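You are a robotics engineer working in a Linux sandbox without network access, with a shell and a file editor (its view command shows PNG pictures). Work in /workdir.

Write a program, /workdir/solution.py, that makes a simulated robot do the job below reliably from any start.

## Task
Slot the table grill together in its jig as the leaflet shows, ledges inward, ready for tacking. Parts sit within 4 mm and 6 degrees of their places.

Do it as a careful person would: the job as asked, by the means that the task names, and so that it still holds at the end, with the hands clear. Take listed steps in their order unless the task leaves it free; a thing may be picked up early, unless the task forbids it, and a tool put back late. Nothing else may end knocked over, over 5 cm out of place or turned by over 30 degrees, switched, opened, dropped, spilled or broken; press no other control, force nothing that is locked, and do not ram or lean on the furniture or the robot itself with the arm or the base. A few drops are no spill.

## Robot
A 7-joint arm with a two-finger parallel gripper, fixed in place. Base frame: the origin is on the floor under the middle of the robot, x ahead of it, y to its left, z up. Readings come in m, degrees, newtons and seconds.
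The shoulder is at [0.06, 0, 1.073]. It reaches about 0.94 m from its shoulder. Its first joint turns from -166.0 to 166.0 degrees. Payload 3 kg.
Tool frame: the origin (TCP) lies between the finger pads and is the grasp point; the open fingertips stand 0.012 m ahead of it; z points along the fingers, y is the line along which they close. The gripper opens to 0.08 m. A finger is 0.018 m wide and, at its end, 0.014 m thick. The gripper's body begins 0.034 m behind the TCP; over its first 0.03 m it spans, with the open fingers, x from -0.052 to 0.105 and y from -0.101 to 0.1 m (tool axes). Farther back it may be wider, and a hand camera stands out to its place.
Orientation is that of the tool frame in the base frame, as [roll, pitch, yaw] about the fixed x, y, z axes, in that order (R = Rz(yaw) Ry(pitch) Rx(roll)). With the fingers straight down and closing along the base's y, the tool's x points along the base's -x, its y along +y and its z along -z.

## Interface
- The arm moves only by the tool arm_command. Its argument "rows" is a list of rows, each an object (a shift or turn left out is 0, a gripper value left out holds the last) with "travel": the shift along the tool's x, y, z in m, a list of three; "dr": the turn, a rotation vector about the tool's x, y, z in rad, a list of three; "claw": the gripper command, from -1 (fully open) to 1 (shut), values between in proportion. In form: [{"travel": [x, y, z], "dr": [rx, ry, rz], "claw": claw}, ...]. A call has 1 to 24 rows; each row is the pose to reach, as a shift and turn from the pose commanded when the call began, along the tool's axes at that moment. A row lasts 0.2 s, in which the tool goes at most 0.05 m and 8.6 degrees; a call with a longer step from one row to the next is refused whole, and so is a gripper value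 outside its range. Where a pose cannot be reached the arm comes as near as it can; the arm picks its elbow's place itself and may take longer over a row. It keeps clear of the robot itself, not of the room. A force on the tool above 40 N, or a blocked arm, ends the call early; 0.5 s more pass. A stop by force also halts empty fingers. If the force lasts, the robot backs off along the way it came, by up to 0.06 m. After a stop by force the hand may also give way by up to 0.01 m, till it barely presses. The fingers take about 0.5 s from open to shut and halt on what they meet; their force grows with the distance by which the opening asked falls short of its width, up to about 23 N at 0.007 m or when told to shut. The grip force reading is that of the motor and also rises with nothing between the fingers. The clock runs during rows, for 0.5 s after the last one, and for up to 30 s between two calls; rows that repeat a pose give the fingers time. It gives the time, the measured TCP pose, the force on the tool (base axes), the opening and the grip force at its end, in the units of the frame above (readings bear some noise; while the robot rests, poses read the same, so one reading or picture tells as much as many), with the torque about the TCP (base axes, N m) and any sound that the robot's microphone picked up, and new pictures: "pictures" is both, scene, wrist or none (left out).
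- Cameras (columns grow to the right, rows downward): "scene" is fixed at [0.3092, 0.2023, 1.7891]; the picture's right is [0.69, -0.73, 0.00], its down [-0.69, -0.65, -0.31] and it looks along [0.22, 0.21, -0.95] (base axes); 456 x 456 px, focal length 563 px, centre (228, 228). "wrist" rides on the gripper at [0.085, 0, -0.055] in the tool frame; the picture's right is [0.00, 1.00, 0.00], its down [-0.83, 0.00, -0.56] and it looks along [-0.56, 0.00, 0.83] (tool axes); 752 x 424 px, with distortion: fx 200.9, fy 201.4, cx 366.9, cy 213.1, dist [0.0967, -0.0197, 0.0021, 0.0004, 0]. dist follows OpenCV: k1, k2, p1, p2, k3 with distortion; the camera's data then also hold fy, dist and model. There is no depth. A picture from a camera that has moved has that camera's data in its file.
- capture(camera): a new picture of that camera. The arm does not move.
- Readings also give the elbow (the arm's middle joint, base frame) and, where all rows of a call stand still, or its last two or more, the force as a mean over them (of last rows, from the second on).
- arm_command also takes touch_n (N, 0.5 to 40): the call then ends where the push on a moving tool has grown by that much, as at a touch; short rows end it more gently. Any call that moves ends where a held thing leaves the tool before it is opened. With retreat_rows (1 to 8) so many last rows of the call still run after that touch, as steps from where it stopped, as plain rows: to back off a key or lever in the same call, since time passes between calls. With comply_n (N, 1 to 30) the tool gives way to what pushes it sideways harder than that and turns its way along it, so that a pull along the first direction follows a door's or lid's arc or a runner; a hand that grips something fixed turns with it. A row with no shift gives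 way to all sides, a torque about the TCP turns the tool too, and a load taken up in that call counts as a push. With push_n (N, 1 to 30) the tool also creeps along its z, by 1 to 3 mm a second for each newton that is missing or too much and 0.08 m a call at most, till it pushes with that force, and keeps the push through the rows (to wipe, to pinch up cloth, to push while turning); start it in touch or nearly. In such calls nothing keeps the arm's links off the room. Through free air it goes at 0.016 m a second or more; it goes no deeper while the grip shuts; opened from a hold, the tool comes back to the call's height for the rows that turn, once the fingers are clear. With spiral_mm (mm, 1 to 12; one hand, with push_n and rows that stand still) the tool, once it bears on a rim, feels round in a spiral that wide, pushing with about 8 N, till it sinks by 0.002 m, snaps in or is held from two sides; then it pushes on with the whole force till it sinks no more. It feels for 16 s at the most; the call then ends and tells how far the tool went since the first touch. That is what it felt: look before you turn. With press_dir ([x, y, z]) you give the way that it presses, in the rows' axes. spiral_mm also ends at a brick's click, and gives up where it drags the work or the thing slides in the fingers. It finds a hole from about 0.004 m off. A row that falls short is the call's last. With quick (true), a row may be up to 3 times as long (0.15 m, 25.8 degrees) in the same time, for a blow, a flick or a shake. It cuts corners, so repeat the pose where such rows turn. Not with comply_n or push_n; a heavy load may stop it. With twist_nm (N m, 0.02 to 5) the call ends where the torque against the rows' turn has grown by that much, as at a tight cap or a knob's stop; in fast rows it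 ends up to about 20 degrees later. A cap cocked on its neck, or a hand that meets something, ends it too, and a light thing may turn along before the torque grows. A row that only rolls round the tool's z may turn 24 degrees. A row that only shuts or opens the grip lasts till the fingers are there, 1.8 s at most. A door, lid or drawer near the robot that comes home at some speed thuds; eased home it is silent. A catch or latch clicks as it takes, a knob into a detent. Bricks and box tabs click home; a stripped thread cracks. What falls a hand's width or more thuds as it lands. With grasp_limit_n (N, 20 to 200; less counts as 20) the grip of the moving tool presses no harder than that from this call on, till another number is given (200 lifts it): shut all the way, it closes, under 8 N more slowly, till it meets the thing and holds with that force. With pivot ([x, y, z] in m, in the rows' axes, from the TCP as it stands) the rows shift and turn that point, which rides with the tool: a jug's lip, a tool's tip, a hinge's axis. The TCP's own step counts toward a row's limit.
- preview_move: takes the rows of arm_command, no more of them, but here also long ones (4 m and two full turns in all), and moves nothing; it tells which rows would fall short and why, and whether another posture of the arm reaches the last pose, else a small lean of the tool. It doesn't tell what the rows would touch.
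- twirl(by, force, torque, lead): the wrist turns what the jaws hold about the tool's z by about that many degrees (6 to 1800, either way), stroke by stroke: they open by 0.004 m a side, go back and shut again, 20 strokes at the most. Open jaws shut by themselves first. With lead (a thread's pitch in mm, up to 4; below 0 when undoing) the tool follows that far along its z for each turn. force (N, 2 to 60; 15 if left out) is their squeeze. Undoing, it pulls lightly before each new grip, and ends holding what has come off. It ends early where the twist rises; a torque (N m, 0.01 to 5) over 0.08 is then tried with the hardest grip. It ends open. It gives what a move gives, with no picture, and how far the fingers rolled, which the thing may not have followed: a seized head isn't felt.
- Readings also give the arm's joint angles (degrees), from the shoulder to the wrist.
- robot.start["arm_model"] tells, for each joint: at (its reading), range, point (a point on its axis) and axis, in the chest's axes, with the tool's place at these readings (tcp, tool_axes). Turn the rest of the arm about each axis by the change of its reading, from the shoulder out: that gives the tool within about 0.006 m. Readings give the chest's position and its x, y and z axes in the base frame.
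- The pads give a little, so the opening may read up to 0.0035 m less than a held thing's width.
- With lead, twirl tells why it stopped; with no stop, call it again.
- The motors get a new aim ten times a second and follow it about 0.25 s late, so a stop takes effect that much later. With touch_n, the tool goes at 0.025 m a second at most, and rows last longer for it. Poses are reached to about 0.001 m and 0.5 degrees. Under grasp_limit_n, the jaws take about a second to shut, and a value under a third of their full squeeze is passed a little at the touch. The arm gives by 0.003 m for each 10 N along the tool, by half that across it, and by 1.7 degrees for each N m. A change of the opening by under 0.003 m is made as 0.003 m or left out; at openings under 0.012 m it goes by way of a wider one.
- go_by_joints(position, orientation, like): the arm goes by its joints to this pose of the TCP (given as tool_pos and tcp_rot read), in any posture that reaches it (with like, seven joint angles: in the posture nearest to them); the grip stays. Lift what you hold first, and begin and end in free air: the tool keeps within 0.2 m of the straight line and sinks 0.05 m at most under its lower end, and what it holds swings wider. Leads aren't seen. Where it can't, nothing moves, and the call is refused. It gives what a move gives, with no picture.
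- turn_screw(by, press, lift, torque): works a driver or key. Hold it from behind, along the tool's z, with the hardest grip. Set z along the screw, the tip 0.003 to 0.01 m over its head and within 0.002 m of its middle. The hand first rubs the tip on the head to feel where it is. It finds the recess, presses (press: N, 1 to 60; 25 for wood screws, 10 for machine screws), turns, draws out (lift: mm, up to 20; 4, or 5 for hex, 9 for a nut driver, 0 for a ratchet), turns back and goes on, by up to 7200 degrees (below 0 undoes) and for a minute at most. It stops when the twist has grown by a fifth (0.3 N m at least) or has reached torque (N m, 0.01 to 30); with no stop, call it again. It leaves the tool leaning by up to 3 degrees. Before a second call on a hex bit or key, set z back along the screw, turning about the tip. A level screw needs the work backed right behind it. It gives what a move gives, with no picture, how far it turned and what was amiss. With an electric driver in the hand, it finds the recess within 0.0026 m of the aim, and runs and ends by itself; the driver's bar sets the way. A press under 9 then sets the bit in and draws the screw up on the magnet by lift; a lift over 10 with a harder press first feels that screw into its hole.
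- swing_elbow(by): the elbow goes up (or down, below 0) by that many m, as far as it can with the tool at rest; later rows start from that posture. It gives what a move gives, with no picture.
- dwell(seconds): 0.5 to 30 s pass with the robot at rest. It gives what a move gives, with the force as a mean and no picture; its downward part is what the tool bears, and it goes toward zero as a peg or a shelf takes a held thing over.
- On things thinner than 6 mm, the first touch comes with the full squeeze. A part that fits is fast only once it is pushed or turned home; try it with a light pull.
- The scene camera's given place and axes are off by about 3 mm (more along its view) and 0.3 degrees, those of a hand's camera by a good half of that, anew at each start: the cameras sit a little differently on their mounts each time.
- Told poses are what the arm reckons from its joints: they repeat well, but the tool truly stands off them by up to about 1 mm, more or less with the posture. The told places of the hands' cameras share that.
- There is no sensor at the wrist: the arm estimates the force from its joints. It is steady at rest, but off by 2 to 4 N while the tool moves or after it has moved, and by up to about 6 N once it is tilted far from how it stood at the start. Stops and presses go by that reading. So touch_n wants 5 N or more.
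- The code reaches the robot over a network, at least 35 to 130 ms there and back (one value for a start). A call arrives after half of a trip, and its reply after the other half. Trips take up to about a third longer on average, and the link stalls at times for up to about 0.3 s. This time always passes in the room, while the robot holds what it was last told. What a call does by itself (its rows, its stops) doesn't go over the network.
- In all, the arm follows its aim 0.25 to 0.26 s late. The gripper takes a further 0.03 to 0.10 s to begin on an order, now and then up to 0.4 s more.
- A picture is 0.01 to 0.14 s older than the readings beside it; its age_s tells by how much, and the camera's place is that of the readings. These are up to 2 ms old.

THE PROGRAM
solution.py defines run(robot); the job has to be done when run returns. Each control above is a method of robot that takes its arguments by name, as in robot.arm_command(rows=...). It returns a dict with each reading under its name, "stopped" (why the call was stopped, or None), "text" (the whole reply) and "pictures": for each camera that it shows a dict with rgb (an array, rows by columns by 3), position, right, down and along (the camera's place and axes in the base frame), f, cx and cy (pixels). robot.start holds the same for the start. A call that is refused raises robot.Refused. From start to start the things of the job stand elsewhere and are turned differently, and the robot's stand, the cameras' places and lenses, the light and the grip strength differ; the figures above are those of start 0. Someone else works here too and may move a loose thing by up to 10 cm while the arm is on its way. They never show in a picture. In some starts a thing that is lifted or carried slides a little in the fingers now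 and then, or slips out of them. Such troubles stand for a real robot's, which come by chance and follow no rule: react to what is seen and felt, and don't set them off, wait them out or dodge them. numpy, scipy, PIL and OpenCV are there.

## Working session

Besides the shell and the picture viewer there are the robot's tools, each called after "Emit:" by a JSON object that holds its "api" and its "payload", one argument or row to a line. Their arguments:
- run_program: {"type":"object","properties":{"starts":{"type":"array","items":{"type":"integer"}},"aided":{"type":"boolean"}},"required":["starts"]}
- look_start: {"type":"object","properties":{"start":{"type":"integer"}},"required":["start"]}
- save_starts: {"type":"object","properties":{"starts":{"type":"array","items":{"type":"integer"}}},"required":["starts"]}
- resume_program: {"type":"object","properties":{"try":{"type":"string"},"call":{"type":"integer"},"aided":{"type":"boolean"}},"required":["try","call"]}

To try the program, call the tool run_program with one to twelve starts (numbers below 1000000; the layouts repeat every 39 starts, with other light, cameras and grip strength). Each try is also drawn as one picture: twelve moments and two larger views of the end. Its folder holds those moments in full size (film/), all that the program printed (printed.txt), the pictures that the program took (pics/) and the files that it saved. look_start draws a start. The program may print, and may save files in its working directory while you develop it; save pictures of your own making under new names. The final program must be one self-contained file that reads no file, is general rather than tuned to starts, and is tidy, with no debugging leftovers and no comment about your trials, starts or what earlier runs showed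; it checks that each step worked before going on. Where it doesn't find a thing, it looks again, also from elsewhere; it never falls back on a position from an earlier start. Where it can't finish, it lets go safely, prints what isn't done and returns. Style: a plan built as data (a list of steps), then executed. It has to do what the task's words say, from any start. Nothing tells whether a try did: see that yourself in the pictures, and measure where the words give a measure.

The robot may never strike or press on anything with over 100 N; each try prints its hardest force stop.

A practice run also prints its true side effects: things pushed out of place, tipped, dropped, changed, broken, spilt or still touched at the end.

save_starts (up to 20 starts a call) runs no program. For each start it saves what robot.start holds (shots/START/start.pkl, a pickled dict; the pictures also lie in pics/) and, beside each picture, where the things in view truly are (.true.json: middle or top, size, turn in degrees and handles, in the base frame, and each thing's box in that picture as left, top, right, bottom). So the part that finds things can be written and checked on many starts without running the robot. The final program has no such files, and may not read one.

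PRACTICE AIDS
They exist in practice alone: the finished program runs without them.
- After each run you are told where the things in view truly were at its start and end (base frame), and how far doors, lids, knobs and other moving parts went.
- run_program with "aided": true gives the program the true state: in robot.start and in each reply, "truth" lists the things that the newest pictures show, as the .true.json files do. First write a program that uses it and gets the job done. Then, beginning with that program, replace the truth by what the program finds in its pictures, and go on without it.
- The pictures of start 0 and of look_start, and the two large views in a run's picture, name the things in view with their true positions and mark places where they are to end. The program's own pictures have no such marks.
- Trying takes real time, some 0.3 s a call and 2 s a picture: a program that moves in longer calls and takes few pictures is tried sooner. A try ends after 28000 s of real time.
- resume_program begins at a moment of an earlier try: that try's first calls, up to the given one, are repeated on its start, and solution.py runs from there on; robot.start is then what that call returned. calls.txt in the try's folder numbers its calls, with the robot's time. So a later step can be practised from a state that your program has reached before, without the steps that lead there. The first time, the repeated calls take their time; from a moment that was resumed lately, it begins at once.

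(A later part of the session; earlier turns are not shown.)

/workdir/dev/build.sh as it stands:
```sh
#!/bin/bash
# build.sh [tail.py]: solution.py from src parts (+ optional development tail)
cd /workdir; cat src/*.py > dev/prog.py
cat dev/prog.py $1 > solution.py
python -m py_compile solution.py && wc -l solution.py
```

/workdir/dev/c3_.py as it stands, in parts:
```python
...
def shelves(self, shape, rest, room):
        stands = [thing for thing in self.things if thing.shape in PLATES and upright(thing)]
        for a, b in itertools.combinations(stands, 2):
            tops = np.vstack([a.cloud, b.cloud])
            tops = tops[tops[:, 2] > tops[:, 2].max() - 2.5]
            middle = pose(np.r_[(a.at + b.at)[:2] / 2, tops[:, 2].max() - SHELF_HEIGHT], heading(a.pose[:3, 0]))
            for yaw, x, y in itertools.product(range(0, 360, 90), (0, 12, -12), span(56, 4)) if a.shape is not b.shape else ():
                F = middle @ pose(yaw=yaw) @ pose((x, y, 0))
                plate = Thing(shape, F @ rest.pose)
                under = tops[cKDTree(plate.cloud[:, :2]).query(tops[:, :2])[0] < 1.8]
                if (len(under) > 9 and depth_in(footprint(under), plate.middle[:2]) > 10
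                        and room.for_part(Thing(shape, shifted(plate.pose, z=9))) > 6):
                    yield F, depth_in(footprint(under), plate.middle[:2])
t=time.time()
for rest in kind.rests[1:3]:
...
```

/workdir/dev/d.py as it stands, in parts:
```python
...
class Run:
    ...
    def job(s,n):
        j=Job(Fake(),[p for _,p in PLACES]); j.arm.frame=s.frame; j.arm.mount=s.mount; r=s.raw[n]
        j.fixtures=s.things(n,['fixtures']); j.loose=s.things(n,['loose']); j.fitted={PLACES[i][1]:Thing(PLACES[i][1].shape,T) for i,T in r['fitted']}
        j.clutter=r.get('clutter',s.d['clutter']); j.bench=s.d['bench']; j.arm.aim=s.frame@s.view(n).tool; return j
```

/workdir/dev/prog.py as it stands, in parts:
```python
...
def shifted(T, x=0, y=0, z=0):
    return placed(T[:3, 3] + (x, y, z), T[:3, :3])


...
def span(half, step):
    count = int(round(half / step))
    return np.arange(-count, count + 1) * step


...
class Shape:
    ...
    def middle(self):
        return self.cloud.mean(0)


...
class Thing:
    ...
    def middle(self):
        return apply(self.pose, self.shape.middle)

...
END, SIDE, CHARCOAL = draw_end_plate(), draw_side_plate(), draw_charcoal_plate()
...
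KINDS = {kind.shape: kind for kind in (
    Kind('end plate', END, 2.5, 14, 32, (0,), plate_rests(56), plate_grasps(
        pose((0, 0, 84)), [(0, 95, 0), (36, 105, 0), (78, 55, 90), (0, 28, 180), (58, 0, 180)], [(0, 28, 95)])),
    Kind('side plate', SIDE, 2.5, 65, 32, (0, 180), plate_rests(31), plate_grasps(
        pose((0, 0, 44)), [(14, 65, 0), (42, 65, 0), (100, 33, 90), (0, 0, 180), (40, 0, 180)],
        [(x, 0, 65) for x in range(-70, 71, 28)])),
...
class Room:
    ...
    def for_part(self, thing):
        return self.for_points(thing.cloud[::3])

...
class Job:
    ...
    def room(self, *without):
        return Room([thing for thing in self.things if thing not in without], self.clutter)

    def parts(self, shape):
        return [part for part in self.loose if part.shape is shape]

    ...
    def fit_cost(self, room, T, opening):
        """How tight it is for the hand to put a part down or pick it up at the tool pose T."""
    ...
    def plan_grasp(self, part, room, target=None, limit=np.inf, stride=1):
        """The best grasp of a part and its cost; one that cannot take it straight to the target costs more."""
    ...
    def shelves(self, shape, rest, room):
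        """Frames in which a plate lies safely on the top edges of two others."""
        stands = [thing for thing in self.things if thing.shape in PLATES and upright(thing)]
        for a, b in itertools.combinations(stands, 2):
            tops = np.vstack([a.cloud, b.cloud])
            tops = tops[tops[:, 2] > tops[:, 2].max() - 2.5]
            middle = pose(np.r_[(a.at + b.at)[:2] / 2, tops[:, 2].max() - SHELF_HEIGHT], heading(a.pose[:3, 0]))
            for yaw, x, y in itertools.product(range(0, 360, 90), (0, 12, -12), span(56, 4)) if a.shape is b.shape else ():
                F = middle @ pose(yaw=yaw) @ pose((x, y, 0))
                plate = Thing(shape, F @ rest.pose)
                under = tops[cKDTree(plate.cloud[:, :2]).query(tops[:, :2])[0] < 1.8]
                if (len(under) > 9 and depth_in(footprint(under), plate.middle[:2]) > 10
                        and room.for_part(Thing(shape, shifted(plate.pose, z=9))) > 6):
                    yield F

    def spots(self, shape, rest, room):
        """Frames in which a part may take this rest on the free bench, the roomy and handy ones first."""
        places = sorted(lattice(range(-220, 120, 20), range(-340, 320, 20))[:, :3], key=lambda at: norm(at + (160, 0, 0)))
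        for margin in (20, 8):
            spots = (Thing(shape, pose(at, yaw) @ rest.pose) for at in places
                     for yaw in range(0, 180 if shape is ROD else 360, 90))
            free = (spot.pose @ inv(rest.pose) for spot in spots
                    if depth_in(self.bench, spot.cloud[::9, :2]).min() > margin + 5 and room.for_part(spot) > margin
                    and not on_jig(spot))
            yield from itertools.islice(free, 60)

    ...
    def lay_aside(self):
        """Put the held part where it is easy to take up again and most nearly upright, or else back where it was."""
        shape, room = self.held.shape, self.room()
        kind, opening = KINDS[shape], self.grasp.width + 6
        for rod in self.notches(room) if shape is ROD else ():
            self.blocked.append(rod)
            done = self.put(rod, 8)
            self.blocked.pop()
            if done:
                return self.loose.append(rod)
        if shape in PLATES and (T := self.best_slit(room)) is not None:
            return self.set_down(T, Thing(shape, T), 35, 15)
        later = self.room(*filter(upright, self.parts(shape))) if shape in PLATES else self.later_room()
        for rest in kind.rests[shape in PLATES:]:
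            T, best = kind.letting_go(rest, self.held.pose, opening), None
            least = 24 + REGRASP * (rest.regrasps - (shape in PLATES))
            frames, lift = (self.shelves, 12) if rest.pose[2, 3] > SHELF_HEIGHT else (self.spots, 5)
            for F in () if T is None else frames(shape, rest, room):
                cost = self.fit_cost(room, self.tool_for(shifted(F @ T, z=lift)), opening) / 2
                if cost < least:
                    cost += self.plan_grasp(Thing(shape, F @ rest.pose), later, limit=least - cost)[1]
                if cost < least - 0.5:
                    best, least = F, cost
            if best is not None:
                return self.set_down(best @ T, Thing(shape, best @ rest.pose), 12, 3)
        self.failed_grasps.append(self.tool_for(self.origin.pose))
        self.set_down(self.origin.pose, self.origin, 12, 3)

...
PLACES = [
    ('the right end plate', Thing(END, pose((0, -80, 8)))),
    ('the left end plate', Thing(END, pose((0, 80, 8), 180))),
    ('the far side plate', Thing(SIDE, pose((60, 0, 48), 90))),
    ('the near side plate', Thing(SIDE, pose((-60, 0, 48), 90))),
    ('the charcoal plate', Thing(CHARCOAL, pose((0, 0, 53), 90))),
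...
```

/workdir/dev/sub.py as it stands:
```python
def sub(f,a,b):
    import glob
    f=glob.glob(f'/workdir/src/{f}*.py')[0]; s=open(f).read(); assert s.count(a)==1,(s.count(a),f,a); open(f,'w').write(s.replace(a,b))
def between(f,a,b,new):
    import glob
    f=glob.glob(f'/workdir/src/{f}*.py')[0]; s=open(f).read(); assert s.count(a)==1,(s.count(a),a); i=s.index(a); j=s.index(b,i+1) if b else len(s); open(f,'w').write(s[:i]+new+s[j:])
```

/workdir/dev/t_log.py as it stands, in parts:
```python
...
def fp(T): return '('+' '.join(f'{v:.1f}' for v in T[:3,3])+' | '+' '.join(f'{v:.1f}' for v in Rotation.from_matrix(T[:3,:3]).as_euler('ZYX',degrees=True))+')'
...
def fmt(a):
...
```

```bash
cd /workdir/dev && cat > a_.py <<'E'
from sub import *
sub('60','''"""Frames in which a plate lies safely on the top edges of two others."""''','''"""Frames in which a plate lies safely on the top edges of two others, each with a cost; a corner costs more."""''')
sub('60','''            for yaw, x, y in itertools.product(range(0, 360, 90), (0, 12, -12), span(56, 4)) if a.shape is b.shape else ():
''','''            margin, cost = (10, 0) if a.shape is b.shape else (17, 7)
            for yaw, x, y in itertools.product(range(0, 360, 90), (0, 12, -12), span(56, 4)):
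''')
sub('60','''plate.middle[:2]) > 10
                        and room.for_part(Thing(shape, shifted(plate.pose, z=9))) > 6):
                    yield F
''','''plate.middle[:2]) > margin
                        and room.for_part(Thing(shape, shifted(plate.pose, z=9))) > 6):
                    yield F, cost
''')
sub('60','''"""Frames in which a part may take this rest on the free bench, the roomy and handy ones first."""''','''"""Frames in which a part may take this rest on the free bench at no cost, the roomy and handy ones first."""''')
sub('60','''            free = (spot.pose @ inv(rest.pose) for spot in spots''','''            free = ((spot.pose @ inv(rest.pose), 0) for spot in spots''')
sub('60','''            for F in () if T is None else frames(shape, rest, room):
                cost = self.fit_cost(''','''            for F, cost in () if T is None else frames(shape, rest, room):
                cost += self.fit_cost(''')
E
python a_.py && cd .. && grep -n "self.spots\|self.shelves" src/*.py && dev/build.sh dev/t_log.py && cd dev && cat > c4_.py <<'E'
from d import *
import time
r=Run('051_start523'); n=max(i for i,x in enumerate(r.raw) if x['t']<492.5); j=r.job(n); place=PLACES[3][1]
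part=j.parts(SIDE)[0]; j.loose.remove(part); room=j.room()
g,c=j.plan_grasp(part,room,place); kind=KINDS[SIDE]
j.grasp=g; j.held=Thing(SIDE,g.grip)
j.set_down=lambda T,part,a,b: print(fp(T),fmt(part),part.middle)
t=time.time(); j.lay_aside(); print(time.time()-t)
E
timeout 200 python c4_.py
```

```text
src/60_job.py:527:            frames, lift = (self.shelves, 12) if rest.pose[2, 3] > SHELF_HEIGHT else (self.spots, 5)
2476 solution.py
(30.1 -44.8 115.1 | -0.0 0.0 90.0) SIDE(30.1 -44.8 115.1 | -0.0 0.0 90.0)s0.00 [ 30.12 -76.69 115.15]
61.658459186553955
```

Emit:
{"api": "run_program", "payload": {
  "starts": [523,508]
}}

```text
start 523: the program ran to its end; ended at 670 s after 293 calls; force stops 0; side effects: none; picture: runs/052_start523/film.png
truly, at the start (base frame, m): end plate middle [0.181, 0.533, 0.798], turned 45.0 degrees; side plate middle [0.119, 0.595, 0.778], turned 45.0 degrees; grill handle middle [0.105, 0.4, 0.752], turned 155.0 degrees; end plate middle [0.211, 0.503, 0.798], turned 45.0 degrees; side plate middle [0.149, 0.565, 0.778], turned 45.0 degrees; grill handle middle [0.244, 0.236, 0.752], turned 42.0 degrees; charcoal plate middle [0.547, 0.331, 0.754], turned -129.0 degrees; grill rod middle [0.336, 0.416, 0.753], turned -15.0 degrees; grill rod middle [0.295, 0.322, 0.753], turned -66.0 degrees; grill rod middle [0.421, 0.145, 0.76], turned 45.0 degrees; grill rod middle [0.425, 0.206, 0.759], turned 40.0 degrees; grill rod middle [0.55, 0.08, 0.745], turned -8.0 degrees; short mitred tube middle [0.526, 0.023, 0.75], turned 50.0 degrees; short mitred tube middle [0.566, -0.011, 0.75], turned 50.0 degrees; locating peg middle [0.58, -0.078, 0.772], turned -45.0 degrees; locating peg middle [0.614, -0.044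, 0.772], turned -45.0 degrees
truly, at the end (base frame, m): end plate middle [0.291, 0.452, 0.8], turned -135.0 degrees; side plate middle [0.301, 0.357, 0.82], turned 135.0 degrees; grill handle middle [0.417, 0.326, 0.84], turned -45.0 degrees; end plate middle [0.395, 0.347, 0.8], turned 45.0 degrees; side plate middle [0.385, 0.442, 0.82], turned 135.0 degrees; grill handle middle [0.269, 0.474, 0.84], turned 135.0 degrees; charcoal plate middle [0.343, 0.4, 0.807], turned 135.0 degrees; grill rod middle [0.363, 0.379, 0.849], turned -135.0 degrees; grill rod middle [0.343, 0.399, 0.849], turned -135.0 degrees; grill rod middle [0.383, 0.36, 0.849], turned 45.0 degrees; grill rod middle [0.304, 0.439, 0.849], turned 45.0 degrees; grill rod middle [0.323, 0.419, 0.849], turned -135.0 degrees; leaflet middle [0.418, 0.631, 0.873], turned -43.0 degrees; long mitred tube middle [0.639, 0.157, 0.75], turned 50.0 degrees; short mitred tube middle [0.526, 0.023, 0.75], turned 50.0 degrees; long mitred tube middle [0.679, 0.123, 0.75], turned 50.0 degrees
The grill is slotted together.
time 670.0 cpu 176 views 73 calls 292

start 508: the program ran to its end; ended at 784 s after 363 calls; force stops 0; side effects: none; picture: runs/052_start508/film.png
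truly, at the start (base frame, m): end plate middle [0.322, 0.604, 0.798], turned 45.0 degrees; side plate middle [0.26, 0.666, 0.778], turned 45.0 degrees; grill handle middle [0.221, 0.453, 0.752], turned 67.0 degrees; end plate middle [0.353, 0.573, 0.798], turned 45.0 degrees; side plate middle [0.291, 0.636, 0.778], turned 45.0 degrees; grill handle middle [0.424, 0.295, 0.752], turned -111.0 degrees; charcoal plate middle [0.719, 0.332, 0.754], turned 27.0 degrees; grill rod middle [0.441, 0.44, 0.753], turned -60.0 degrees; grill rod middle [0.575, 0.531, 0.751], turned -16.0 degrees; grill rod middle [0.483, 0.48, 0.753], turned 127.0 degrees; grill rod middle [0.59, 0.187, 0.76], turned 45.0 degrees; grill rod middle [0.636, 0.139, 0.745], turned -127.0 degrees
truly, at the end (base frame, m): end plate middle [0.432, 0.523, 0.801], turned -135.0 degrees; side plate middle [0.443, 0.428, 0.82], turned 135.0 degrees; grill handle middle [0.559, 0.396, 0.84], turned -45.0 degrees; end plate middle [0.537, 0.418, 0.801], turned 45.0 degrees; side plate middle [0.527, 0.513, 0.82], turned 135.0 degrees; grill handle middle [0.41, 0.544, 0.84], turned 135.0 degrees; charcoal plate middle [0.484, 0.47, 0.807], turned 135.0 degrees; grill rod middle [0.505, 0.45, 0.849], turned -135.0 degrees; grill rod middle [0.525, 0.43, 0.849], turned -135.0 degrees; grill rod middle [0.485, 0.471, 0.849], turned 45.0 degrees; grill rod middle [0.465, 0.49, 0.849], turned 45.0 degrees; grill rod middle [0.445, 0.51, 0.849], turned 45.0 degrees; leaflet middle [0.778, 0.608, 0.873], turned -38.0 degrees; long mitred tube middle [0.786, 0.218, 0.75], turned 45.0 degrees; short mitred tube middle [0.663, 0.094, 0.75], turned 45.0 degrees
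fit rod 5: the part slipped out of the fingers
The grill is slotted together.
time 783.8 cpu 167 views 97 calls 362
```

```bash
cd /workdir; cat runs/051_start523/printed.txt | head -30; awk 'NR>1' runs/051_start523/calls.txt | sed -n '150,260p' | cut -c1-150 | awk 'NR%3==0'
```

```text
fit the near side plate: the part slipped out of the fingers
fit the near side plate: the part slipped out of the fingers
fit the near side plate: the part slipped out of the fingers
fit the near side plate: the part slipped out of the fingers
fit the near side plate: the part slipped out of the fingers
Not done: fit the near side plate, fit the charcoal plate, fit rod 1, fit rod 2, fit rod 3, fit rod 4, fit rod 5, fit the right handle, fit the left handle, check the grill
time 1569.2 cpu 1267 views 143 calls 480
153 343.6 s arm_command
156 347.7 s arm_command
159 353.5 s arm_command
162 357.5 s arm_command
165 365.8 s arm_command
168 370.2 s arm_command
171 407.2 s arm_command
174 434.2 s arm_command
177 440.2 s arm_command
180 478.7 s arm_command
183 485.8 s arm_command
186 489.6 s arm_command
189 499.0 s arm_command
192 505.0 s arm_command
195 543.0 s arm_command
198 548.3 s arm_command
201 552.4 s arm_command
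204 560.6 s arm_command
207 565.2 s arm_command
210 601.3 s arm_command
213 609.2 s arm_command
216 613.2 s arm_command
219 623.9 s arm_command
222 630.6 s arm_command
225 668.1 s arm_command
228 672.6 s arm_command
231 676.0 s arm_command
234 682.6 s arm_command
237 686.4 s arm_command
240 691.6 s arm_command
243 695.2 s arm_command
246 701.3 s arm_command
249 705.1 s arm_command
252 710.5 s arm_command
255 717.5 s arm_command
258 754.0 s arm_command
261 757.1 s arm_command
```

```bash
cd /workdir && dev/build.sh && rm -rf src_v6 && cp -r src src_v6 && cp solution.py src_v6/final_solution.py.bak && python -c "import ast;ast.parse(open('solution.py').read())" && tail -15 solution.py
```

```text
2385 solution.py
]


def run(robot):
    job, tried = Job(robot, [place for _, place in PLACES]), Counter()
    while (left := [step for step in PLAN if not step.goal(job)]) and tried[left[0]] < left[0].tries:
        tried[left[0]] += 1
        try:
            left[0].action(job)
        except Exception as trouble:
            print(f'{left[0].name}: {trouble}')
            job.note(trouble)
    with suppress(Trouble):
        job.withdraw()
    print('Not done: ' + ', '.join(step.name for step in left) if left else 'The grill is slotted together.')
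```

Emit:
{"api": "run_program", "payload": {
  "starts": [524,525,526,527,528,529,530,531,532,533]
}}

```text
start 524: the program ran to its end; ended at 1917 s after 806 calls; force stops 0; side effects: none; picture: runs/053_start524/film.png
truly, at the start (base frame, m): end plate middle [0.505, 0.049, 0.798], turned 0.0 degrees; side plate middle [0.505, 0.137, 0.778], turned 0.0 degrees; grill handle middle [0.356, -0.004, 0.752], turned 113.0 degrees; end plate middle [0.505, 0.006, 0.798], turned 0.0 degrees; side plate middle [0.505, 0.094, 0.778], turned 0.0 degrees; grill handle middle [0.344, -0.112, 0.752], turned 72.0 degrees; charcoal plate middle [0.602, -0.406, 0.754], turned 86.0 degrees; grill rod middle [0.288, -0.304, 0.745], turned 86.0 degrees; grill rod middle [0.415, -0.352, 0.748], turned -119.0 degrees; grill rod middle [0.566, -0.16, 0.753], turned 159.0 degrees; grill rod middle [0.492, -0.54, 0.745], turned 5.0 degrees; grill rod middle [0.4, -0.475, 0.76], turned 0.0 degrees; short mitred tube middle [0.374, -0.562, 0.75], turned 0.0 degrees; short mitred tube middle [0.385, -0.604, 0.75], turned 0.0 degrees; long mitred tube middle [0.549, -0.561, 0.75], turned 0.0 degrees; long mitred tube middle [0.56, -0.604, 0.75], turned 0.0 degrees
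truly, at the end (base frame, m): end plate middle [0.525, -0.086, 0.8], turned 180.0 degrees; side plate middle [0.585, -0.16, 0.82], turned 90.0 degrees; grill handle middle [0.356, -0.004, 0.752], turned 113.0 degrees; end plate middle [0.525, -0.234, 0.8], turned 0.0 degrees; side plate middle [0.465, -0.16, 0.82], turned 90.0 degrees; grill handle middle [0.438, -0.161, 0.756], turned -180.0 degrees; charcoal plate middle [0.525, -0.159, 0.807], turned 90.0 degrees; grill rod middle [0.525, -0.132, 0.849], turned 180.0 degrees; grill rod middle [0.524, -0.16, 0.849], turned -180.0 degrees; grill rod middle [0.525, -0.216, 0.849], turned 0.0 degrees; grill rod middle [0.526, -0.104, 0.849], turned 0.0 degrees; grill rod middle [0.525, -0.188, 0.849], turned 0.0 degrees; short mitred tube middle [0.374, -0.562, 0.75], turned 0.0 degrees; long mitred tube middle [0.549, -0.561, 0.75], turned 0.0 degrees; short mitred tube middle [0.385, -0.604, 0.75], turned 0.0 degrees; long mitred tube middle [0.56, -0.604, 0.75], turned 0.0 degrees
fit the right handle: the part slipped out of the fingers
fit the right handle: there is no room to grasp the handle
fit the right handle: there is no room to grasp the handle
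fit the right handle: there is no room to grasp the handle
fit the right handle: there is no room to grasp the handle
fit the right handle: there is no room to grasp the handle
fit the right handle: there is no room to grasp the handle
fit the right handle: there is no room to grasp the handle
fit the right handle: there is no room to grasp the handle
fit the right handle: there is no room to grasp the handle
fit the right handle: there is no room to grasp the handle
fit the right handle: there is no room to grasp the handle
fit the right handle: there is no room to grasp the handle
fit the right handle: there is no room to grasp the handle
Not done: fit the right handle, fit the left handle

start 525: the program ran to its end; ended at 1414 s after 673 calls; force stops 0; side effects: none; picture: runs/053_start525/film.png
truly, at the start (base frame, m): end plate middle [0.322, 0.604, 0.798], turned 45.0 degrees; side plate middle [0.26, 0.666, 0.778], turned 45.0 degrees; grill handle middle [0.315, 0.41, 0.752], turned 23.0 degrees; end plate middle [0.353, 0.573, 0.798], turned 45.0 degrees; side plate middle [0.291, 0.636, 0.778], turned 45.0 degrees; grill handle middle [0.406, 0.291, 0.752], turned -168.0 degrees; charcoal plate middle [0.677, 0.341, 0.754], turned -65.0 degrees; grill rod middle [0.506, 0.272, 0.76], turned 45.0 degrees; grill rod middle [0.488, 0.461, 0.753], turned 175.0 degrees; grill rod middle [0.562, 0.216, 0.76], turned 45.0 degrees; grill rod middle [0.59, 0.187, 0.76], turned 45.0 degrees; grill rod middle [0.725, 0.21, 0.745], turned -146.0 degrees
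truly, at the end (base frame, m): end plate middle [0.432, 0.522, 0.8], turned -135.0 degrees; side plate middle [0.442, 0.428, 0.82], turned 135.0 degrees; grill handle middle [0.559, 0.397, 0.84], turned -45.0 degrees; end plate middle [0.537, 0.418, 0.8], turned 45.0 degrees; side plate middle [0.527, 0.513, 0.82], turned 135.0 degrees; grill handle middle [0.411, 0.544, 0.84], turned 135.0 degrees; charcoal plate middle [0.485, 0.47, 0.807], turned 135.0 degrees; grill rod middle [0.525, 0.431, 0.849], turned 45.0 degrees; grill rod middle [0.505, 0.451, 0.849], turned 45.0 degrees; grill rod middle [0.485, 0.47, 0.849], turned 45.0 degrees; grill rod middle [0.465, 0.49, 0.849], turned 45.0 degrees; grill rod middle [0.445, 0.51, 0.849], turned 45.0 degrees; leaflet middle [0.772, 0.571, 0.873], turned -46.0 degrees; long mitred tube middle [0.812, 0.258, 0.75], turned 47.0 degrees; short mitred tube middle [0.693, 0.129, 0.75], turned 47.0 degrees
fit the charcoal plate: the part slipped out of the fingers
fit rod 4: the part slipped out of the fingers
fit the right handle: the part slipped out of the fingers
fit the right handle: the handle would not go down
The grill is slotted together.

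start 526: the program ran to its end; ended at 721 s after 326 calls; force stops 0; side effects: none; picture: runs/053_start526/film.png
truly, at the start (base frame, m): end plate middle [0.605, 0.049, 0.798], turned 0.0 degrees; side plate middle [0.605, 0.137, 0.778], turned 0.0 degrees; grill handle middle [0.45, -0.098, 0.752], turned -62.0 degrees; end plate middle [0.605, 0.006, 0.798], turned 0.0 degrees; side plate middle [0.605, 0.094, 0.778], turned 0.0 degrees; grill handle middle [0.456, -0.232, 0.752], turned 93.0 degrees; charcoal plate middle [0.709, -0.413, 0.754], turned 179.0 degrees; grill rod middle [0.5, -0.315, 0.76], turned 0.0 degrees; grill rod middle [0.5, -0.355, 0.76], turned 0.0 degrees; grill rod middle [0.5, -0.395, 0.76], turned 0.0 degrees; grill rod middle [0.559, -0.504, 0.745], turned -7.0 degrees; grill rod middle [0.645, -0.157, 0.753], turned -74.0 degrees
truly, at the end (base frame, m): end plate middle [0.625, -0.086, 0.8], turned 180.0 degrees; side plate middle [0.565, -0.16, 0.82], turned 90.0 degrees; grill handle middle [0.626, -0.056, 0.84], turned 90.0 degrees; end plate middle [0.625, -0.234, 0.8], turned 0.0 degrees; side plate middle [0.686, -0.16, 0.82], turned 90.0 degrees; grill handle middle [0.625, -0.265, 0.84], turned -90.0 degrees; charcoal plate middle [0.625, -0.161, 0.807], turned 90.0 degrees; grill rod middle [0.626, -0.217, 0.849], turned 0.0 degrees; grill rod middle [0.625, -0.189, 0.849], turned 0.0 degrees; grill rod middle [0.625, -0.161, 0.849], turned 0.0 degrees; grill rod middle [0.625, -0.104, 0.849], turned 0.0 degrees; grill rod middle [0.626, -0.133, 0.849], turned 180.0 degrees; leaflet middle [0.926, -0.068, 0.873], turned -82.0 degrees; long mitred tube middle [0.66, -0.552, 0.75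], turned 0.0 degrees; short mitred tube middle [0.485, -0.552, 0.75], turned 0.0 degrees
fit the charcoal plate: the part slipped out of the fingers
The grill is slotted together.

start 527: the program ran to its end; ended at 1695 s after 597 calls; force stops 0; side effects: none; picture: runs/053_start527/film.png
truly, at the start (base frame, m): end plate middle [0.605, 0.049, 0.798], turned 0.0 degrees; side plate middle [0.605, 0.137, 0.778], turned 0.0 degrees; grill handle middle [0.472, 0.024, 0.752], turned 18.0 degrees; end plate middle [0.605, 0.006, 0.798], turned 0.0 degrees; side plate middle [0.605, 0.094, 0.778], turned 0.0 degrees; grill handle middle [0.445, -0.214, 0.752], turned -73.0 degrees; charcoal plate middle [0.727, -0.395, 0.754], turned 177.0 degrees; grill rod middle [0.617, -0.342, 0.749], turned -88.0 degrees; grill rod middle [0.749, -0.235, 0.75], turned -58.0 degrees; grill rod middle [0.41, -0.452, 0.745], turned -80.0 degrees; grill rod middle [0.597, -0.498, 0.745], turned -1.0 degrees; grill rod middle [0.599, -0.174, 0.753], turned 152.0 degrees; short mitred tube middle [0.485, -0.552, 0.75], turned 0.0 degrees
truly, at the end (base frame, m): end plate middle [0.625, -0.086, 0.8], turned 180.0 degrees; side plate middle [0.565, -0.16, 0.82], turned 90.0 degrees; grill handle middle [0.472, 0.024, 0.752], turned 18.0 degrees; end plate middle [0.625, -0.234, 0.8], turned 0.0 degrees; side plate middle [0.685, -0.16, 0.82], turned 90.0 degrees; grill handle middle [0.445, -0.214, 0.752], turned -73.0 degrees; charcoal plate middle [0.727, -0.395, 0.754], turned 177.0 degrees; grill rod middle [0.617, -0.342, 0.749], turned -88.0 degrees; grill rod middle [0.5, -0.354, 0.76], turned 180.0 degrees; grill rod middle [0.41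, -0.452, 0.745], turned -80.0 degrees; grill rod middle [0.597, -0.498, 0.745], turned -1.0 degrees; grill rod middle [0.5, -0.394, 0.76], turned 0.0 degrees; short mitred tube middle [0.485, -0.552, 0.75], turned 0.0 degrees; long mitred tube middle [0.66, -0.552, 0.75], turned 0.0 degrees; short mitred tube middle [0.485, -0.604, 0.75], turned 0.0 degrees; long mitred tube middle [0.66, -0.604, 0.75], turned 0.0 degrees
fit the charcoal plate: the charcoal plate is not where it was
fit the charcoal plate: no charcoal plate was found
fit the charcoal plate: the charcoal plate is not where it was
fit the charcoal plate: the charcoal plate is not where it was
fit the charcoal plate: the charcoal plate is not where it was
fit the charcoal plate: the charcoal plate is not where it was
fit the charcoal plate: the charcoal plate is not where it was
fit the charcoal plate: the charcoal plate is not where it was
fit the charcoal plate: the charcoal plate is not where it was
fit the charcoal plate: no charcoal plate was found
fit the charcoal plate: no charcoal plate was found
fit the charcoal plate: no charcoal plate was found
fit the charcoal plate: the charcoal plate is not where it was
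fit the charcoal plate: the charcoal plate is not where it was
Not done: fit the charcoal plate, fit rod 1, fit rod 2, fit rod 3, fit rod 4, fit rod 5, fit the right handle, fit the left handle

start 528: the program ran to its end; ended at 1501 s after 698 calls; force stops 0; side effects: none; picture: runs/053_start528/film.png
truly, at the start (base frame, m): end plate middle [0.555, 0.099, 0.798], turned 0.0 degrees; side plate middle [0.555, 0.187, 0.778], turned 0.0 degrees; grill handle middle [0.387, 0.105, 0.752], turned -42.0 degrees; end plate middle [0.555, 0.056, 0.798], turned 0.0 degrees; side plate middle [0.555, 0.144, 0.778], turned 0.0 degrees; grill handle middle [0.416, -0.178, 0.752], turned 85.0 degrees; charcoal plate middle [0.622, -0.338, 0.754], turned 175.0 degrees; grill rod middle [0.693, -0.123, 0.751], turned 170.0 degrees; grill rod middle [0.349, -0.225, 0.745], turned 91.0 degrees; grill rod middle [0.577, -0.1, 0.753], turned 82.0 degrees; grill rod middle [0.45, -0.385, 0.76], turned 0.0 degrees; grill rod middle [0.692, -0.446, 0.745], turned -15.0 degrees
truly, at the end (base frame, m): end plate middle [0.575, -0.036, 0.8], turned -180.0 degrees; side plate middle [0.514, -0.11, 0.82], turned 90.0 degrees; grill handle middle [0.574, -0.005, 0.84], turned 90.0 degrees; end plate middle [0.575, -0.184, 0.8], turned 0.0 degrees; side plate middle [0.634, -0.11, 0.82], turned 90.0 degrees; grill handle middle [0.575, -0.214, 0.84], turned -90.0 degrees; charcoal plate middle [0.574, -0.108, 0.807], turned -90.0 degrees; grill rod middle [0.576, -0.166, 0.849], turned 0.0 degrees; grill rod middle [0.575, -0.054, 0.849], turned -180.0 degrees; grill rod middle [0.575, -0.109, 0.849], turned 0.0 degrees; grill rod middle [0.575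, -0.138, 0.849], turned 0.0 degrees; grill rod middle [0.575, -0.082, 0.849], turned -180.0 degrees; leaflet middle [0.907, -0.132, 0.873], turned -90.0 degrees; short mitred tube middle [0.56, -0.486, 0.75], turned 1.0 degrees; long mitred tube middle [0.735, -0.483, 0.75], turned 1.0 degrees
fit the far side plate: the part slipped out of the fingers
fit the far side plate: the part slipped out of the fingers
fit rod 2: the part slipped out of the fingers
The grill is slotted together.

start 529: the program ran to its end; ended at 740 s after 321 calls; force stops 0; side effects: none; picture: runs/053_start529/film.png
truly, at the start (base frame, m): end plate middle [0.322, 0.675, 0.798], turned 45.0 degrees; side plate middle [0.26, 0.737, 0.778], turned 45.0 degrees; grill handle middle [0.315, 0.47, 0.752], turned 131.0 degrees; end plate middle [0.353, 0.644, 0.798], turned 45.0 degrees; side plate middle [0.291, 0.706, 0.778], turned 45.0 degrees; grill handle middle [0.227, 0.566, 0.752], turned 141.0 degrees; charcoal plate middle [0.728, 0.411, 0.754], turned -32.0 degrees; grill rod middle [0.532, 0.527, 0.753], turned -76.0 degrees; grill rod middle [0.586, 0.635, 0.749], turned -81.0 degrees; grill rod middle [0.42, 0.393, 0.745], turned 143.0 degrees; grill rod middle [0.59, 0.258, 0.76], turned 45.0 degrees; grill rod middle [0.664, 0.245, 0.745], turned 52.0 degrees; top tool cabinet drawer middle [-0.312, 0.524, 0.872], slid to 0.0 (shut 0.0, open 0.375); second tool cabinet drawer middle [-0.312, 0.524, 0.779], slid to 0.0 (shut 0.0, open 0.375)
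truly, at the end (base frame, m): end plate middle [0.432, 0.593, 0.801], turned -135.0 degrees; side plate middle [0.442, 0.498, 0.82], turned 135.0 degrees; grill handle middle [0.41, 0.615, 0.84], turned 135.0 degrees; end plate middle [0.537, 0.489, 0.801], turned 45.0 degrees; side plate middle [0.527, 0.583, 0.82], turned 135.0 degrees; grill handle middle [0.559, 0.467, 0.84], turned -45.0 degrees; charcoal plate middle [0.484, 0.542, 0.807], turned -45.0 degrees; grill rod middle [0.485, 0.541, 0.849], turned -135.0 degrees; grill rod middle [0.505, 0.521, 0.849], turned 45.0 degrees; grill rod middle [0.524, 0.501, 0.849], turned 45.0 degrees; grill rod middle [0.465, 0.561, 0.849], turned 45.0 degrees; grill rod middle [0.445, 0.58, 0.849], turned 45.0 degrees; leaflet middle [0.724, 0.731, 0.873], turned -45.0 degrees; long mitred tube middle [0.786, 0.288, 0.75], turned 45.0 degrees; short mitred tube middle [0.663, 0.165, 0.75], turned 45.0 degrees
truly, parts that move: top tool cabinet drawer slides from 0 (shut) to 375 (open) mm: 0 at the start, 0 to 0 on the way, 0 at the end; second tool cabinet drawer slides from 0 (shut) to 375 (open) mm: 0 at the start, 0 to 0 on the way, 0 at the end
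The grill is slotted together.

start 530: the program ran to its end; ended at 1353 s after 534 calls; force stops 0; side effects: none; picture: runs/053_start530/film.png
truly, at the start (base frame, m): end plate middle [0.555, 0.099, 0.798], turned 0.0 degrees; side plate middle [0.555, 0.187, 0.778], turned 0.0 degrees; grill handle middle [0.402, 0.052, 0.752], turned -20.0 degrees; end plate middle [0.555, 0.056, 0.798], turned 0.0 degrees; side plate middle [0.555, 0.144, 0.778], turned 0.0 degrees; grill handle middle [0.379, -0.108, 0.752], turned -174.0 degrees; charcoal plate middle [0.672, -0.385, 0.754], turned 85.0 degrees; grill rod middle [0.45, -0.265, 0.76], turned 0.0 degrees; grill rod middle [0.469, -0.083, 0.745], turned 94.0 degrees; grill rod middle [0.45, -0.345, 0.76], turned 0.0 degrees; grill rod middle [0.422, -0.454, 0.745], turned -160.0 degrees; grill rod middle [0.587, -0.209, 0.753], turned -60.0 degrees
truly, at the end (base frame, m): end plate middle [0.575, -0.036, 0.801], turned -180.0 degrees; side plate middle [0.515, -0.11, 0.82], turned 90.0 degrees; grill handle middle [0.575, -0.005, 0.84], turned 90.0 degrees; end plate middle [0.575, -0.184, 0.8], turned 0.0 degrees; side plate middle [0.635, -0.11, 0.82], turned 90.0 degrees; grill handle middle [0.575, -0.215, 0.84], turned -90.0 degrees; charcoal plate middle [0.575, -0.11, 0.807], turned 90.0 degrees; grill rod middle [0.575, -0.139, 0.849], turned 0.0 degrees; grill rod middle [0.575, -0.054, 0.849], turned 0.0 degrees; grill rod middle [0.575, -0.166, 0.849], turned 0.0 degrees; grill rod middle [0.575, -0.083, 0.849], turned 180.0 degrees; grill rod middle [0.575, -0.111, 0.849], turned 180.0 degrees; leaflet middle [0.787, -0.076, 0.873], turned -89.0 degrees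; long mitred tube middle [0.61, -0.502, 0.75], turned 0.0 degrees; short mitred tube middle [0.435, -0.502, 0.75], turned 0.0 degrees
fit the left end plate: the part slipped out of the fingers
fit the charcoal plate: the fingers missed the charcoal plate
fit rod 1: the part slipped out of the fingers
fit rod 1: the part slipped out of the fingers
fit rod 4: the part slipped out of the fingers
fit the left handle: the part slipped out of the fingers
The grill is slotted together.

start 531: the program ran to its end; ended at 964 s after 362 calls; force stops 0; side effects: none; picture: runs/053_start531/film.png
truly, at the start (base frame, m): end plate middle [0.252, 0.604, 0.798], turned 45.0 degrees; side plate middle [0.19, 0.666, 0.778], turned 45.0 degrees; grill handle middle [0.227, 0.427, 0.752], turned 115.0 degrees; end plate middle [0.282, 0.573, 0.798], turned 45.0 degrees; side plate middle [0.22, 0.636, 0.778], turned 45.0 degrees; grill handle middle [0.312, 0.331, 0.752], turned -115.0 degrees; charcoal plate middle [0.636, 0.305, 0.754], turned 135.0 degrees; grill rod middle [0.606, 0.078, 0.745], turned 47.0 degrees; grill rod middle [0.389, 0.185, 0.745], turned -45.0 degrees; grill rod middle [0.47, 0.43, 0.753], turned -18.0 degrees; grill rod middle [0.52, 0.187, 0.76], turned 45.0 degrees; grill rod middle [0.548, 0.159, 0.76], turned 45.0 degrees; short mitred tube middle [0.592, 0.094, 0.75], turned 45.0 degrees; short mitred tube middle [0.629, 0.057, 0.75], turned 45.0 degrees; locating peg middle [0.651, -0.007, 0.772], turned -45.0 degrees; locating peg middle [0.684, 0.027, 0.772], turned -45.0 degrees
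truly, at the end (base frame, m): end plate middle [0.361, 0.522, 0.8], turned -135.0 degrees; side plate middle [0.371, 0.428, 0.82], turned 135.0 degrees; grill handle middle [0.487, 0.396, 0.84], turned -45.0 degrees; end plate middle [0.466, 0.418, 0.8], turned 45.0 degrees; side plate middle [0.456, 0.513, 0.82], turned 135.0 degrees; grill handle middle [0.34, 0.544, 0.84], turned 135.0 degrees; charcoal plate middle [0.413, 0.47, 0.807], turned 135.0 degrees; grill rod middle [0.373, 0.509, 0.849], turned 45.0 degrees; grill rod middle [0.394, 0.489, 0.849], turned -135.0 degrees; grill rod middle [0.434, 0.45, 0.849], turned -135.0 degrees; grill rod middle [0.414, 0.47, 0.849], turned 45.0 degrees; grill rod middle [0.453, 0.43, 0.849], turned 45.0 degrees; leaflet middle [0.579, 0.639, 0.873], turned -49.0 degrees; long mitred tube middle [0.716, 0.218, 0.75], turned 45.0 degrees; short mitred tube middle [0.591, 0.093, 0.75], turned 45.0 degrees
fit rod 4: the fingers met something on their way down
fit rod 5: the fingers met something on their way down
fit rod 5: the fingers met something on their way down
The grill is slotted together.

start 532: the program ran to its end; ended at 839 s after 370 calls; force stops 0; side effects: none; picture: runs/053_start532/film.png
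truly, at the start (base frame, m): end plate middle [0.181, 0.675, 0.798], turned 45.0 degrees; side plate middle [0.119, 0.737, 0.778], turned 45.0 degrees; grill handle middle [0.136, 0.492, 0.752], turned 1.0 degrees; end plate middle [0.211, 0.644, 0.798], turned 45.0 degrees; side plate middle [0.149, 0.706, 0.778], turned 45.0 degrees; grill handle middle [0.374, 0.35, 0.752], turned -48.0 degrees; charcoal plate middle [0.589, 0.469, 0.754], turned -43.0 degrees; grill rod middle [0.41, 0.555, 0.753], turned -104.0 degrees; grill rod middle [0.327, 0.279, 0.745], turned 136.0 degrees; grill rod middle [0.627, 0.344, 0.745], turned -144.0 degrees; grill rod middle [0.264, 0.443, 0.751], turned 48.0 degrees; grill rod middle [0.466, 0.175, 0.745], turned -136.0 degrees; short mitred tube middle [0.489, 0.156, 0.75], turned 24.0 degrees; short mitred tube middle [0.558, 0.128, 0.75], turned 45.0 degrees; long mitred tube middle [0.645, 0.288, 0.75], turned 45.0 degrees; locating peg middle [0.614, 0.098, 0.772], turned -45.0 degrees
truly, at the end (base frame, m): end plate middle [0.291, 0.594, 0.8], turned -135.0 degrees; side plate middle [0.301, 0.498, 0.82], turned 135.0 degrees; grill handle middle [0.417, 0.467, 0.84], turned -45.0 degrees; end plate middle [0.395, 0.489, 0.8], turned 45.0 degrees; side plate middle [0.386, 0.584, 0.82], turned 135.0 degrees; grill handle middle [0.269, 0.615, 0.84], turned 135.0 degrees; charcoal plate middle [0.343, 0.542, 0.807], turned -45.0 degrees; grill rod middle [0.343, 0.54, 0.849], turned -135.0 degrees; grill rod middle [0.324, 0.561, 0.849], turned -135.0 degrees; grill rod middle [0.383, 0.501, 0.849], turned 45.0 degrees; grill rod middle [0.363, 0.52, 0.849], turned 45.0 degrees; grill rod middle [0.303, 0.581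, 0.849], turned 45.0 degrees; leaflet middle [0.553, 0.776, 0.873], turned -45.0 degrees; long mitred tube middle [0.645, 0.288, 0.75], turned 45.0 degrees; short mitred tube middle [0.489, 0.156, 0.75], turned 24.0 degrees
fit the left end plate: the part slipped out of the fingers
The grill is slotted together.

start 533: the program ran to its end; ended at 606 s after 276 calls; force stops 0; side effects: none; picture: runs/053_start533/film.png
truly, at the start (base frame, m): end plate middle [0.322, 0.604, 0.798], turned 45.0 degrees; side plate middle [0.26, 0.666, 0.778], turned 45.0 degrees; grill handle middle [0.245, 0.475, 0.752], turned -55.0 degrees; end plate middle [0.353, 0.573, 0.798], turned 45.0 degrees; side plate middle [0.291, 0.636, 0.778], turned 45.0 degrees; grill handle middle [0.367, 0.342, 0.752], turned -92.0 degrees; charcoal plate middle [0.738, 0.333, 0.754], turned 121.0 degrees; grill rod middle [0.473, 0.151, 0.745], turned 135.0 degrees; grill rod middle [0.499, 0.467, 0.753], turned 104.0 degrees; grill rod middle [0.562, 0.216, 0.76], turned 45.0 degrees; grill rod middle [0.59, 0.187, 0.76], turned 45.0 degrees; grill rod middle [0.653, 0.155, 0.745], turned 37.0 degrees; short mitred tube middle [0.663, 0.094, 0.75], turned 45.0 degrees; short mitred tube middle [0.699, 0.057, 0.75], turned 45.0 degrees; long mitred tube middle [0.786, 0.218, 0.75], turned 45.0 degrees; locating peg middle [0.721, -0.007, 0.772], turned -45.0 degrees
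truly, at the end (base frame, m): end plate middle [0.432, 0.522, 0.8], turned -135.0 degrees; side plate middle [0.442, 0.428, 0.82], turned 135.0 degrees; grill handle middle [0.559, 0.396, 0.84], turned -45.0 degrees; end plate middle [0.537, 0.418, 0.8], turned 45.0 degrees; side plate middle [0.527, 0.513, 0.82], turned 135.0 degrees; grill handle middle [0.411, 0.544, 0.84], turned 135.0 degrees; charcoal plate middle [0.485, 0.47, 0.807], turned -45.0 degrees; grill rod middle [0.446, 0.511, 0.849], turned 45.0 degrees; grill rod middle [0.525, 0.43, 0.849], turned 45.0 degrees; grill rod middle [0.504, 0.45, 0.849], turned 45.0 degrees; grill rod middle [0.484, 0.47, 0.849], turned 45.0 degrees; grill rod middle [0.465, 0.49, 0.849], turned 45.0 degrees; leaflet middle [0.621, 0.707, 0.873], turned -52.0 degrees; long mitred tube middle [0.786, 0.218, 0.75], turned 45.0 degrees; short mitred tube middle [0.663, 0.094, 0.75], turned 45.0 degrees
The grill is slotted together.
```

```bash
cd /workdir; ls runs/053_start527/pics | wc -l; ls runs/053_start527/pics | head -3;  ls runs/053_start524/pics | wc -l; sed -n 30,224p src/60_job.py
```

```text
524
000_scene.json
000_scene.png
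000_wrist.json
608
class Job:
    def __init__(self, robot, places):
        self.arm, self.places = Arm(robot), places
        self.fixtures, self.loose, self.fitted = [Thing(JIG, np.eye(4))], [], {}
        self.views, self.bench, self.vain_searches = [], None, 0
        self.clutter = self.first_clutter = np.zeros((0, 3))
        self.held = self.grasp = self.origin = None
        self.lost, self.stubborn, self.blocked, self.failed_grasps, self.pushes = [], [], [], [], []
        self.measured = self.surveyed = self.cleared = self.checked = self.wound = self.shaken = False

    # -------- what stands where

    @property
    def things(self):
        return [*self.fixtures, *self.fitted.values(), *self.loose]

    def room(self, *without):
        return Room([thing for thing in self.things if thing not in without], self.clutter)

    def parts(self, shape):
        return [part for part in self.loose if part.shape is shape]

    def racks(self, shape):
        return [thing for thing in self.fixtures if thing.shape is shape]

    def wanted(self, shape):
        return sum(place.shape is shape and place not in self.fitted for place in self.places)

    def missing(self, shape):
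        return self.wanted(shape) - len(self.parts(shape))

    def sift(self, parts, things):
        """The credible ones of these parts; each search that was in vain lowers the bar a little."""
        return apart(parts, things, self.bench, min(0.05 * self.vain_searches, 0.14))

    def spot_jig(self):
        """Look for the jig with both cameras, turning the arm aside between looks."""
        arm = self.arm
        for bearing in (None, 70, -30, 20, -80, 120):
            if bearing is not None:
                arm.move(pose(SHOULDER * (1, 1, 0), bearing) @ hand((400, 0, BENCH_HEIGHT + 350)))
            for look in (arm.overview, arm.look):
                guess = guess_jig(look())
                if guess is not None:
                    return guess
        raise Trouble('the jig was not found')

    def measure_jig(self):
        """Set the bench frame on the jig and calibrate the hand camera by it."""
        arm = self.arm
        arm.frame = np.eye(4)
        arm.frame = self.spot_jig()
        arm.move(hand((-60, 0, 300)), gap=80)
        views = []
        for yaw, pitch, height in JIG_VIEWS:
            if arm.reaches(hand((0, 0, height), yaw, pitch)):
                arm.move(hand((0, 0, height), yaw, pitch))
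                views.append(arm.look())
        steps = lattice(span(16, 2), span(16, 2), rz=span(6, 1.5))
        jig, mount = calibrate(views, search(views, Thing(JIG, np.eye(4)), steps)[0].pose)
        if jig.score < 0.35:
            raise Trouble('the jig could not be measured')
        arm.frame, arm.mount = arm.frame @ jig.pose, mount
        for view in views:
            view.camera, view.tool = inv(jig.pose) @ view.camera, inv(jig.pose) @ view.tool
        self.views, self.measured = views, True

    def look_down(self, spots, height=190, yaw=0):
        """Pictures from over these spots, or from as near to them as the arm can come."""
        views, room = [], self.room()
        for spot in spots:
            outward = unit(np.subtract(spot, self.arm.shoulder[:2]))
            poses = (hand((*(spot - back * outward), height), yaw, pitch)
                     for back in (0, 30, -30, 60, -60, 90, 120) for pitch in (10, 0, -10))
            T = next((T for T in poses if self.can_look_from(T, room)), None)
            if T is not None:
                self.travel(T, 80)
                views.append(self.arm.look())
        return views

    def can_look_from(self, T, room):
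        on_bench = self.bench is None or depth_in(self.bench, T[:2, 3]) > -10
        return on_bench and self.arm.reaches(T) and abs(self.arm.bend(T)) > 10 and room.for_hand(T) > 12

    def survey(self):
        """Look the whole bench over, most closely where a part was lost, and note what stands on it."""
        self.check_grill()
        spots = BENCH_VIEWS + ([] if self.views else [(-40, 60), (-40, -80)])
        ring = [part.at[:2] + way for part in self.lost for way in ((-60, 0), (10, 75), (80, 0), (10, -75))]
        views = self.views + self.look_down(ring, 165) + self.look_down(spots) + self.look_down(FRONT_VIEWS, yaw=135)
        if (count := self.vain_searches) and any(map(self.missing, KINDS)):
            views += self.look_down(BENCH_VIEWS + 45 * pose(yaw=100 * count)[:2, 0], 165, 45 * (count % 3 + 1))
        self.views = []
        self.take_stock(views)
        self.vain_searches += any(map(self.missing, KINDS))
        self.surveyed = True

    def take_stock(self, views):
        before, self.loose = self.loose, []
        self.bench = Map(views, *BENCH_AREA, self.things).bench()
        if not self.racks(PLATE_RACK):
            self.fixtures += Map(views, *BENCH_AREA).find(PLATE_RACK)[:1]
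        for shapes in (PLATES, (ROD, HANDLE, CHARCOAL)):
            bench = Map(views, *BENCH_AREA, self.things)
            for shape in filter(self.wanted, shapes):
                self.loose += self.sift(bench.find(shape), self.things)[:self.wanted(shape)]
        if not self.racks(ROD_RACK):
            self.fixtures += bench.find(ROD_RACK)[:1]
        for shape in KINDS:
            self.seek_strays(views, shape, [part for part in before if part.shape is shape])
        self.lost = [part for part in self.lost if self.missing(part.shape)]
        self.clutter = Map(views, *BENCH_AREA, self.things, ()).clutter(self.bench, ALL_LEVELS)
        if not len(self.first_clutter):
            self.first_clutter = self.clutter

    def seek_strays(self, views, shape, before):
        """Search in all poses for the parts of a shape that were lost, or that are no longer as they were."""
        def among(part, parts):
            return any(norm(part.at - other.at) < 8 for other in parts)

        hints = [part for part in self.lost + before if part.shape is shape and not among(part, self.parts(shape))]
        hints += [part for part in self.lost if part.shape is shape and part not in hints]
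        found = [part for part in self.parts(shape) if hints and not among(part, before)]
        self.loose = [part for part in self.loose if part not in found]
        count = self.missing(shape)
        areas = [(tuple(part.middle[:2]), (220, 220)) for part in hints[:2]]
        for area in areas + SEARCH_AREAS:
            sure = sum(part.score > SURE_SCORE or upright(part) for part in found) if area in SEARCH_AREAS else 0
            if sure < count:
                found += strays(views, shape, *area, self.things, self.first_clutter, self.bench)
                found = self.sift(found, self.things)
        self.loose += found[:count]

    def viewpoint(self, thing, aside, room, height, earlier):
        """A tool pose from which the camera sees the whole thing, so far aside of its axis and unlike earlier views."""
        outward = unit((thing.middle - self.arm.shoulder) * (1, 1, 0))
        along, now = heading(thing.pose[:3, 0]), lean_and_yaw(self.arm.aim)[1]
        across, points, options = pose(yaw=along)[:3, 1], thing.cloud[::40], []
        walls = [other.mesh for other in self.things if other.shape in PLATES and other is not thing and thing in self.loose]
        for yaw, back, pitch, rise, share in itertools.product((along, along + 180, 0, 180), (0, 40, 80, 120, -50, -100),
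                                                               (0, -15, 20), (0, 45), (1, 0.1) if walls else (1,)):
            at = thing.middle * (1, 1, 0) + share * aside * across - back * outward
            T = hand(at + (0, 0, height + rise), yaw, pitch)
            eye, seen = (T @ MOUNT)[:3, 3], apply(inv(T @ MOUNT), points)
            down = seen[:, 1] / seen[:, 2]
            turn = abs(lean_and_yaw(self.arm.frame @ T)[1] - now)
            alike = sum(max(0, 1.5 * abs(aside) - abs((eye - view.eye) @ across)) for view in earlier)
            cost = abs(back) / 40 + abs(pitch) / 15 + rise / 30 + turn / 200 + alike / 12 + (1 - share) / 2
            unseen = np.any([down < -0.95, down > 0.3, *(hidden(points, eye, wall) for wall in walls)], 0)
            end_on = (thing.shape is ROD) * (unit(eye - thing.middle) @ thing.pose[:3, 0]) ** 8
            options.append((cost + 9 * unseen.mean() + 8 * end_on, T))
        for _, T in sorted(options, key=lambda option: option[0]):
            if self.can_look_from(T, room):
                return T
        self.surveyed = False
        raise Trouble('there is no place to look from')

    def look_at(self, thing, asides, height):
        room, views = self.room(), []
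        for aside in asides:
            self.travel(self.viewpoint(thing, aside, room, height, views), 80)
            views.append(self.arm.look())
        return views

    def locate(self, part):
        """Look at a loose part from close by and put its pose right."""
        for _ in range(3):
            views = self.look_at(part, (55, -55), max(CLEAR_HEIGHT + 10, part.cloud[:, 2].max() + 55))
            others = [thing for thing in self.things if thing is not part]
            near = Map(views, part.at[:2], (190, 190),
                       [thing for thing in others if thing not in self.loose or thing.shape in PLATES])
            found = self.sift(near.find(part.shape), others)
            if not (upright(part) and any(norm(new.at - part.at) < 8 for new in found)):
                found = self.sift([*found, settle_anyhow(views, part, others)], others)
            if not any(new.score > SURE_SCORE or upright(new) and norm(new.at - part.at) < 8 for new in found):
                found += strays(views, part.shape, part.middle[:2], (160, 160), others, self.first_clutter, self.bench)
                found = self.sift(found, others)
            if not found:
                break
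            new = max(found, key=lambda thing: min(thing.score, SURE_SCORE) - norm(thing.middle - part.middle) / 500)
            new = right_way_up(views, new, others)
            moved, part.pose = norm(new.middle - part.middle), new.pose
            if moved < 30:
                fresh = Map(views, part.at[:2], (110, 110), self.things, ()).clutter(self.bench, LOW_LEVELS)
                kept = (abs(self.clutter[:, :2] - part.at[:2]) > 108).any(1) | (self.clutter[:, 2] > 25)
                self.clutter = np.vstack([self.clutter[kept], fresh])
                return
        self.surveyed, self.vain_searches = False, self.vain_searches + 1
        raise Trouble(f'the {KINDS[part.shape].name} is not where it was')

    def inspect(self, place, views):
        """Fit a part at its place; it counts as fitted only if it is seen to sit there."""
        self.fitted.pop(place, None)
        others = self.things
        if place.shape is ROD:
```

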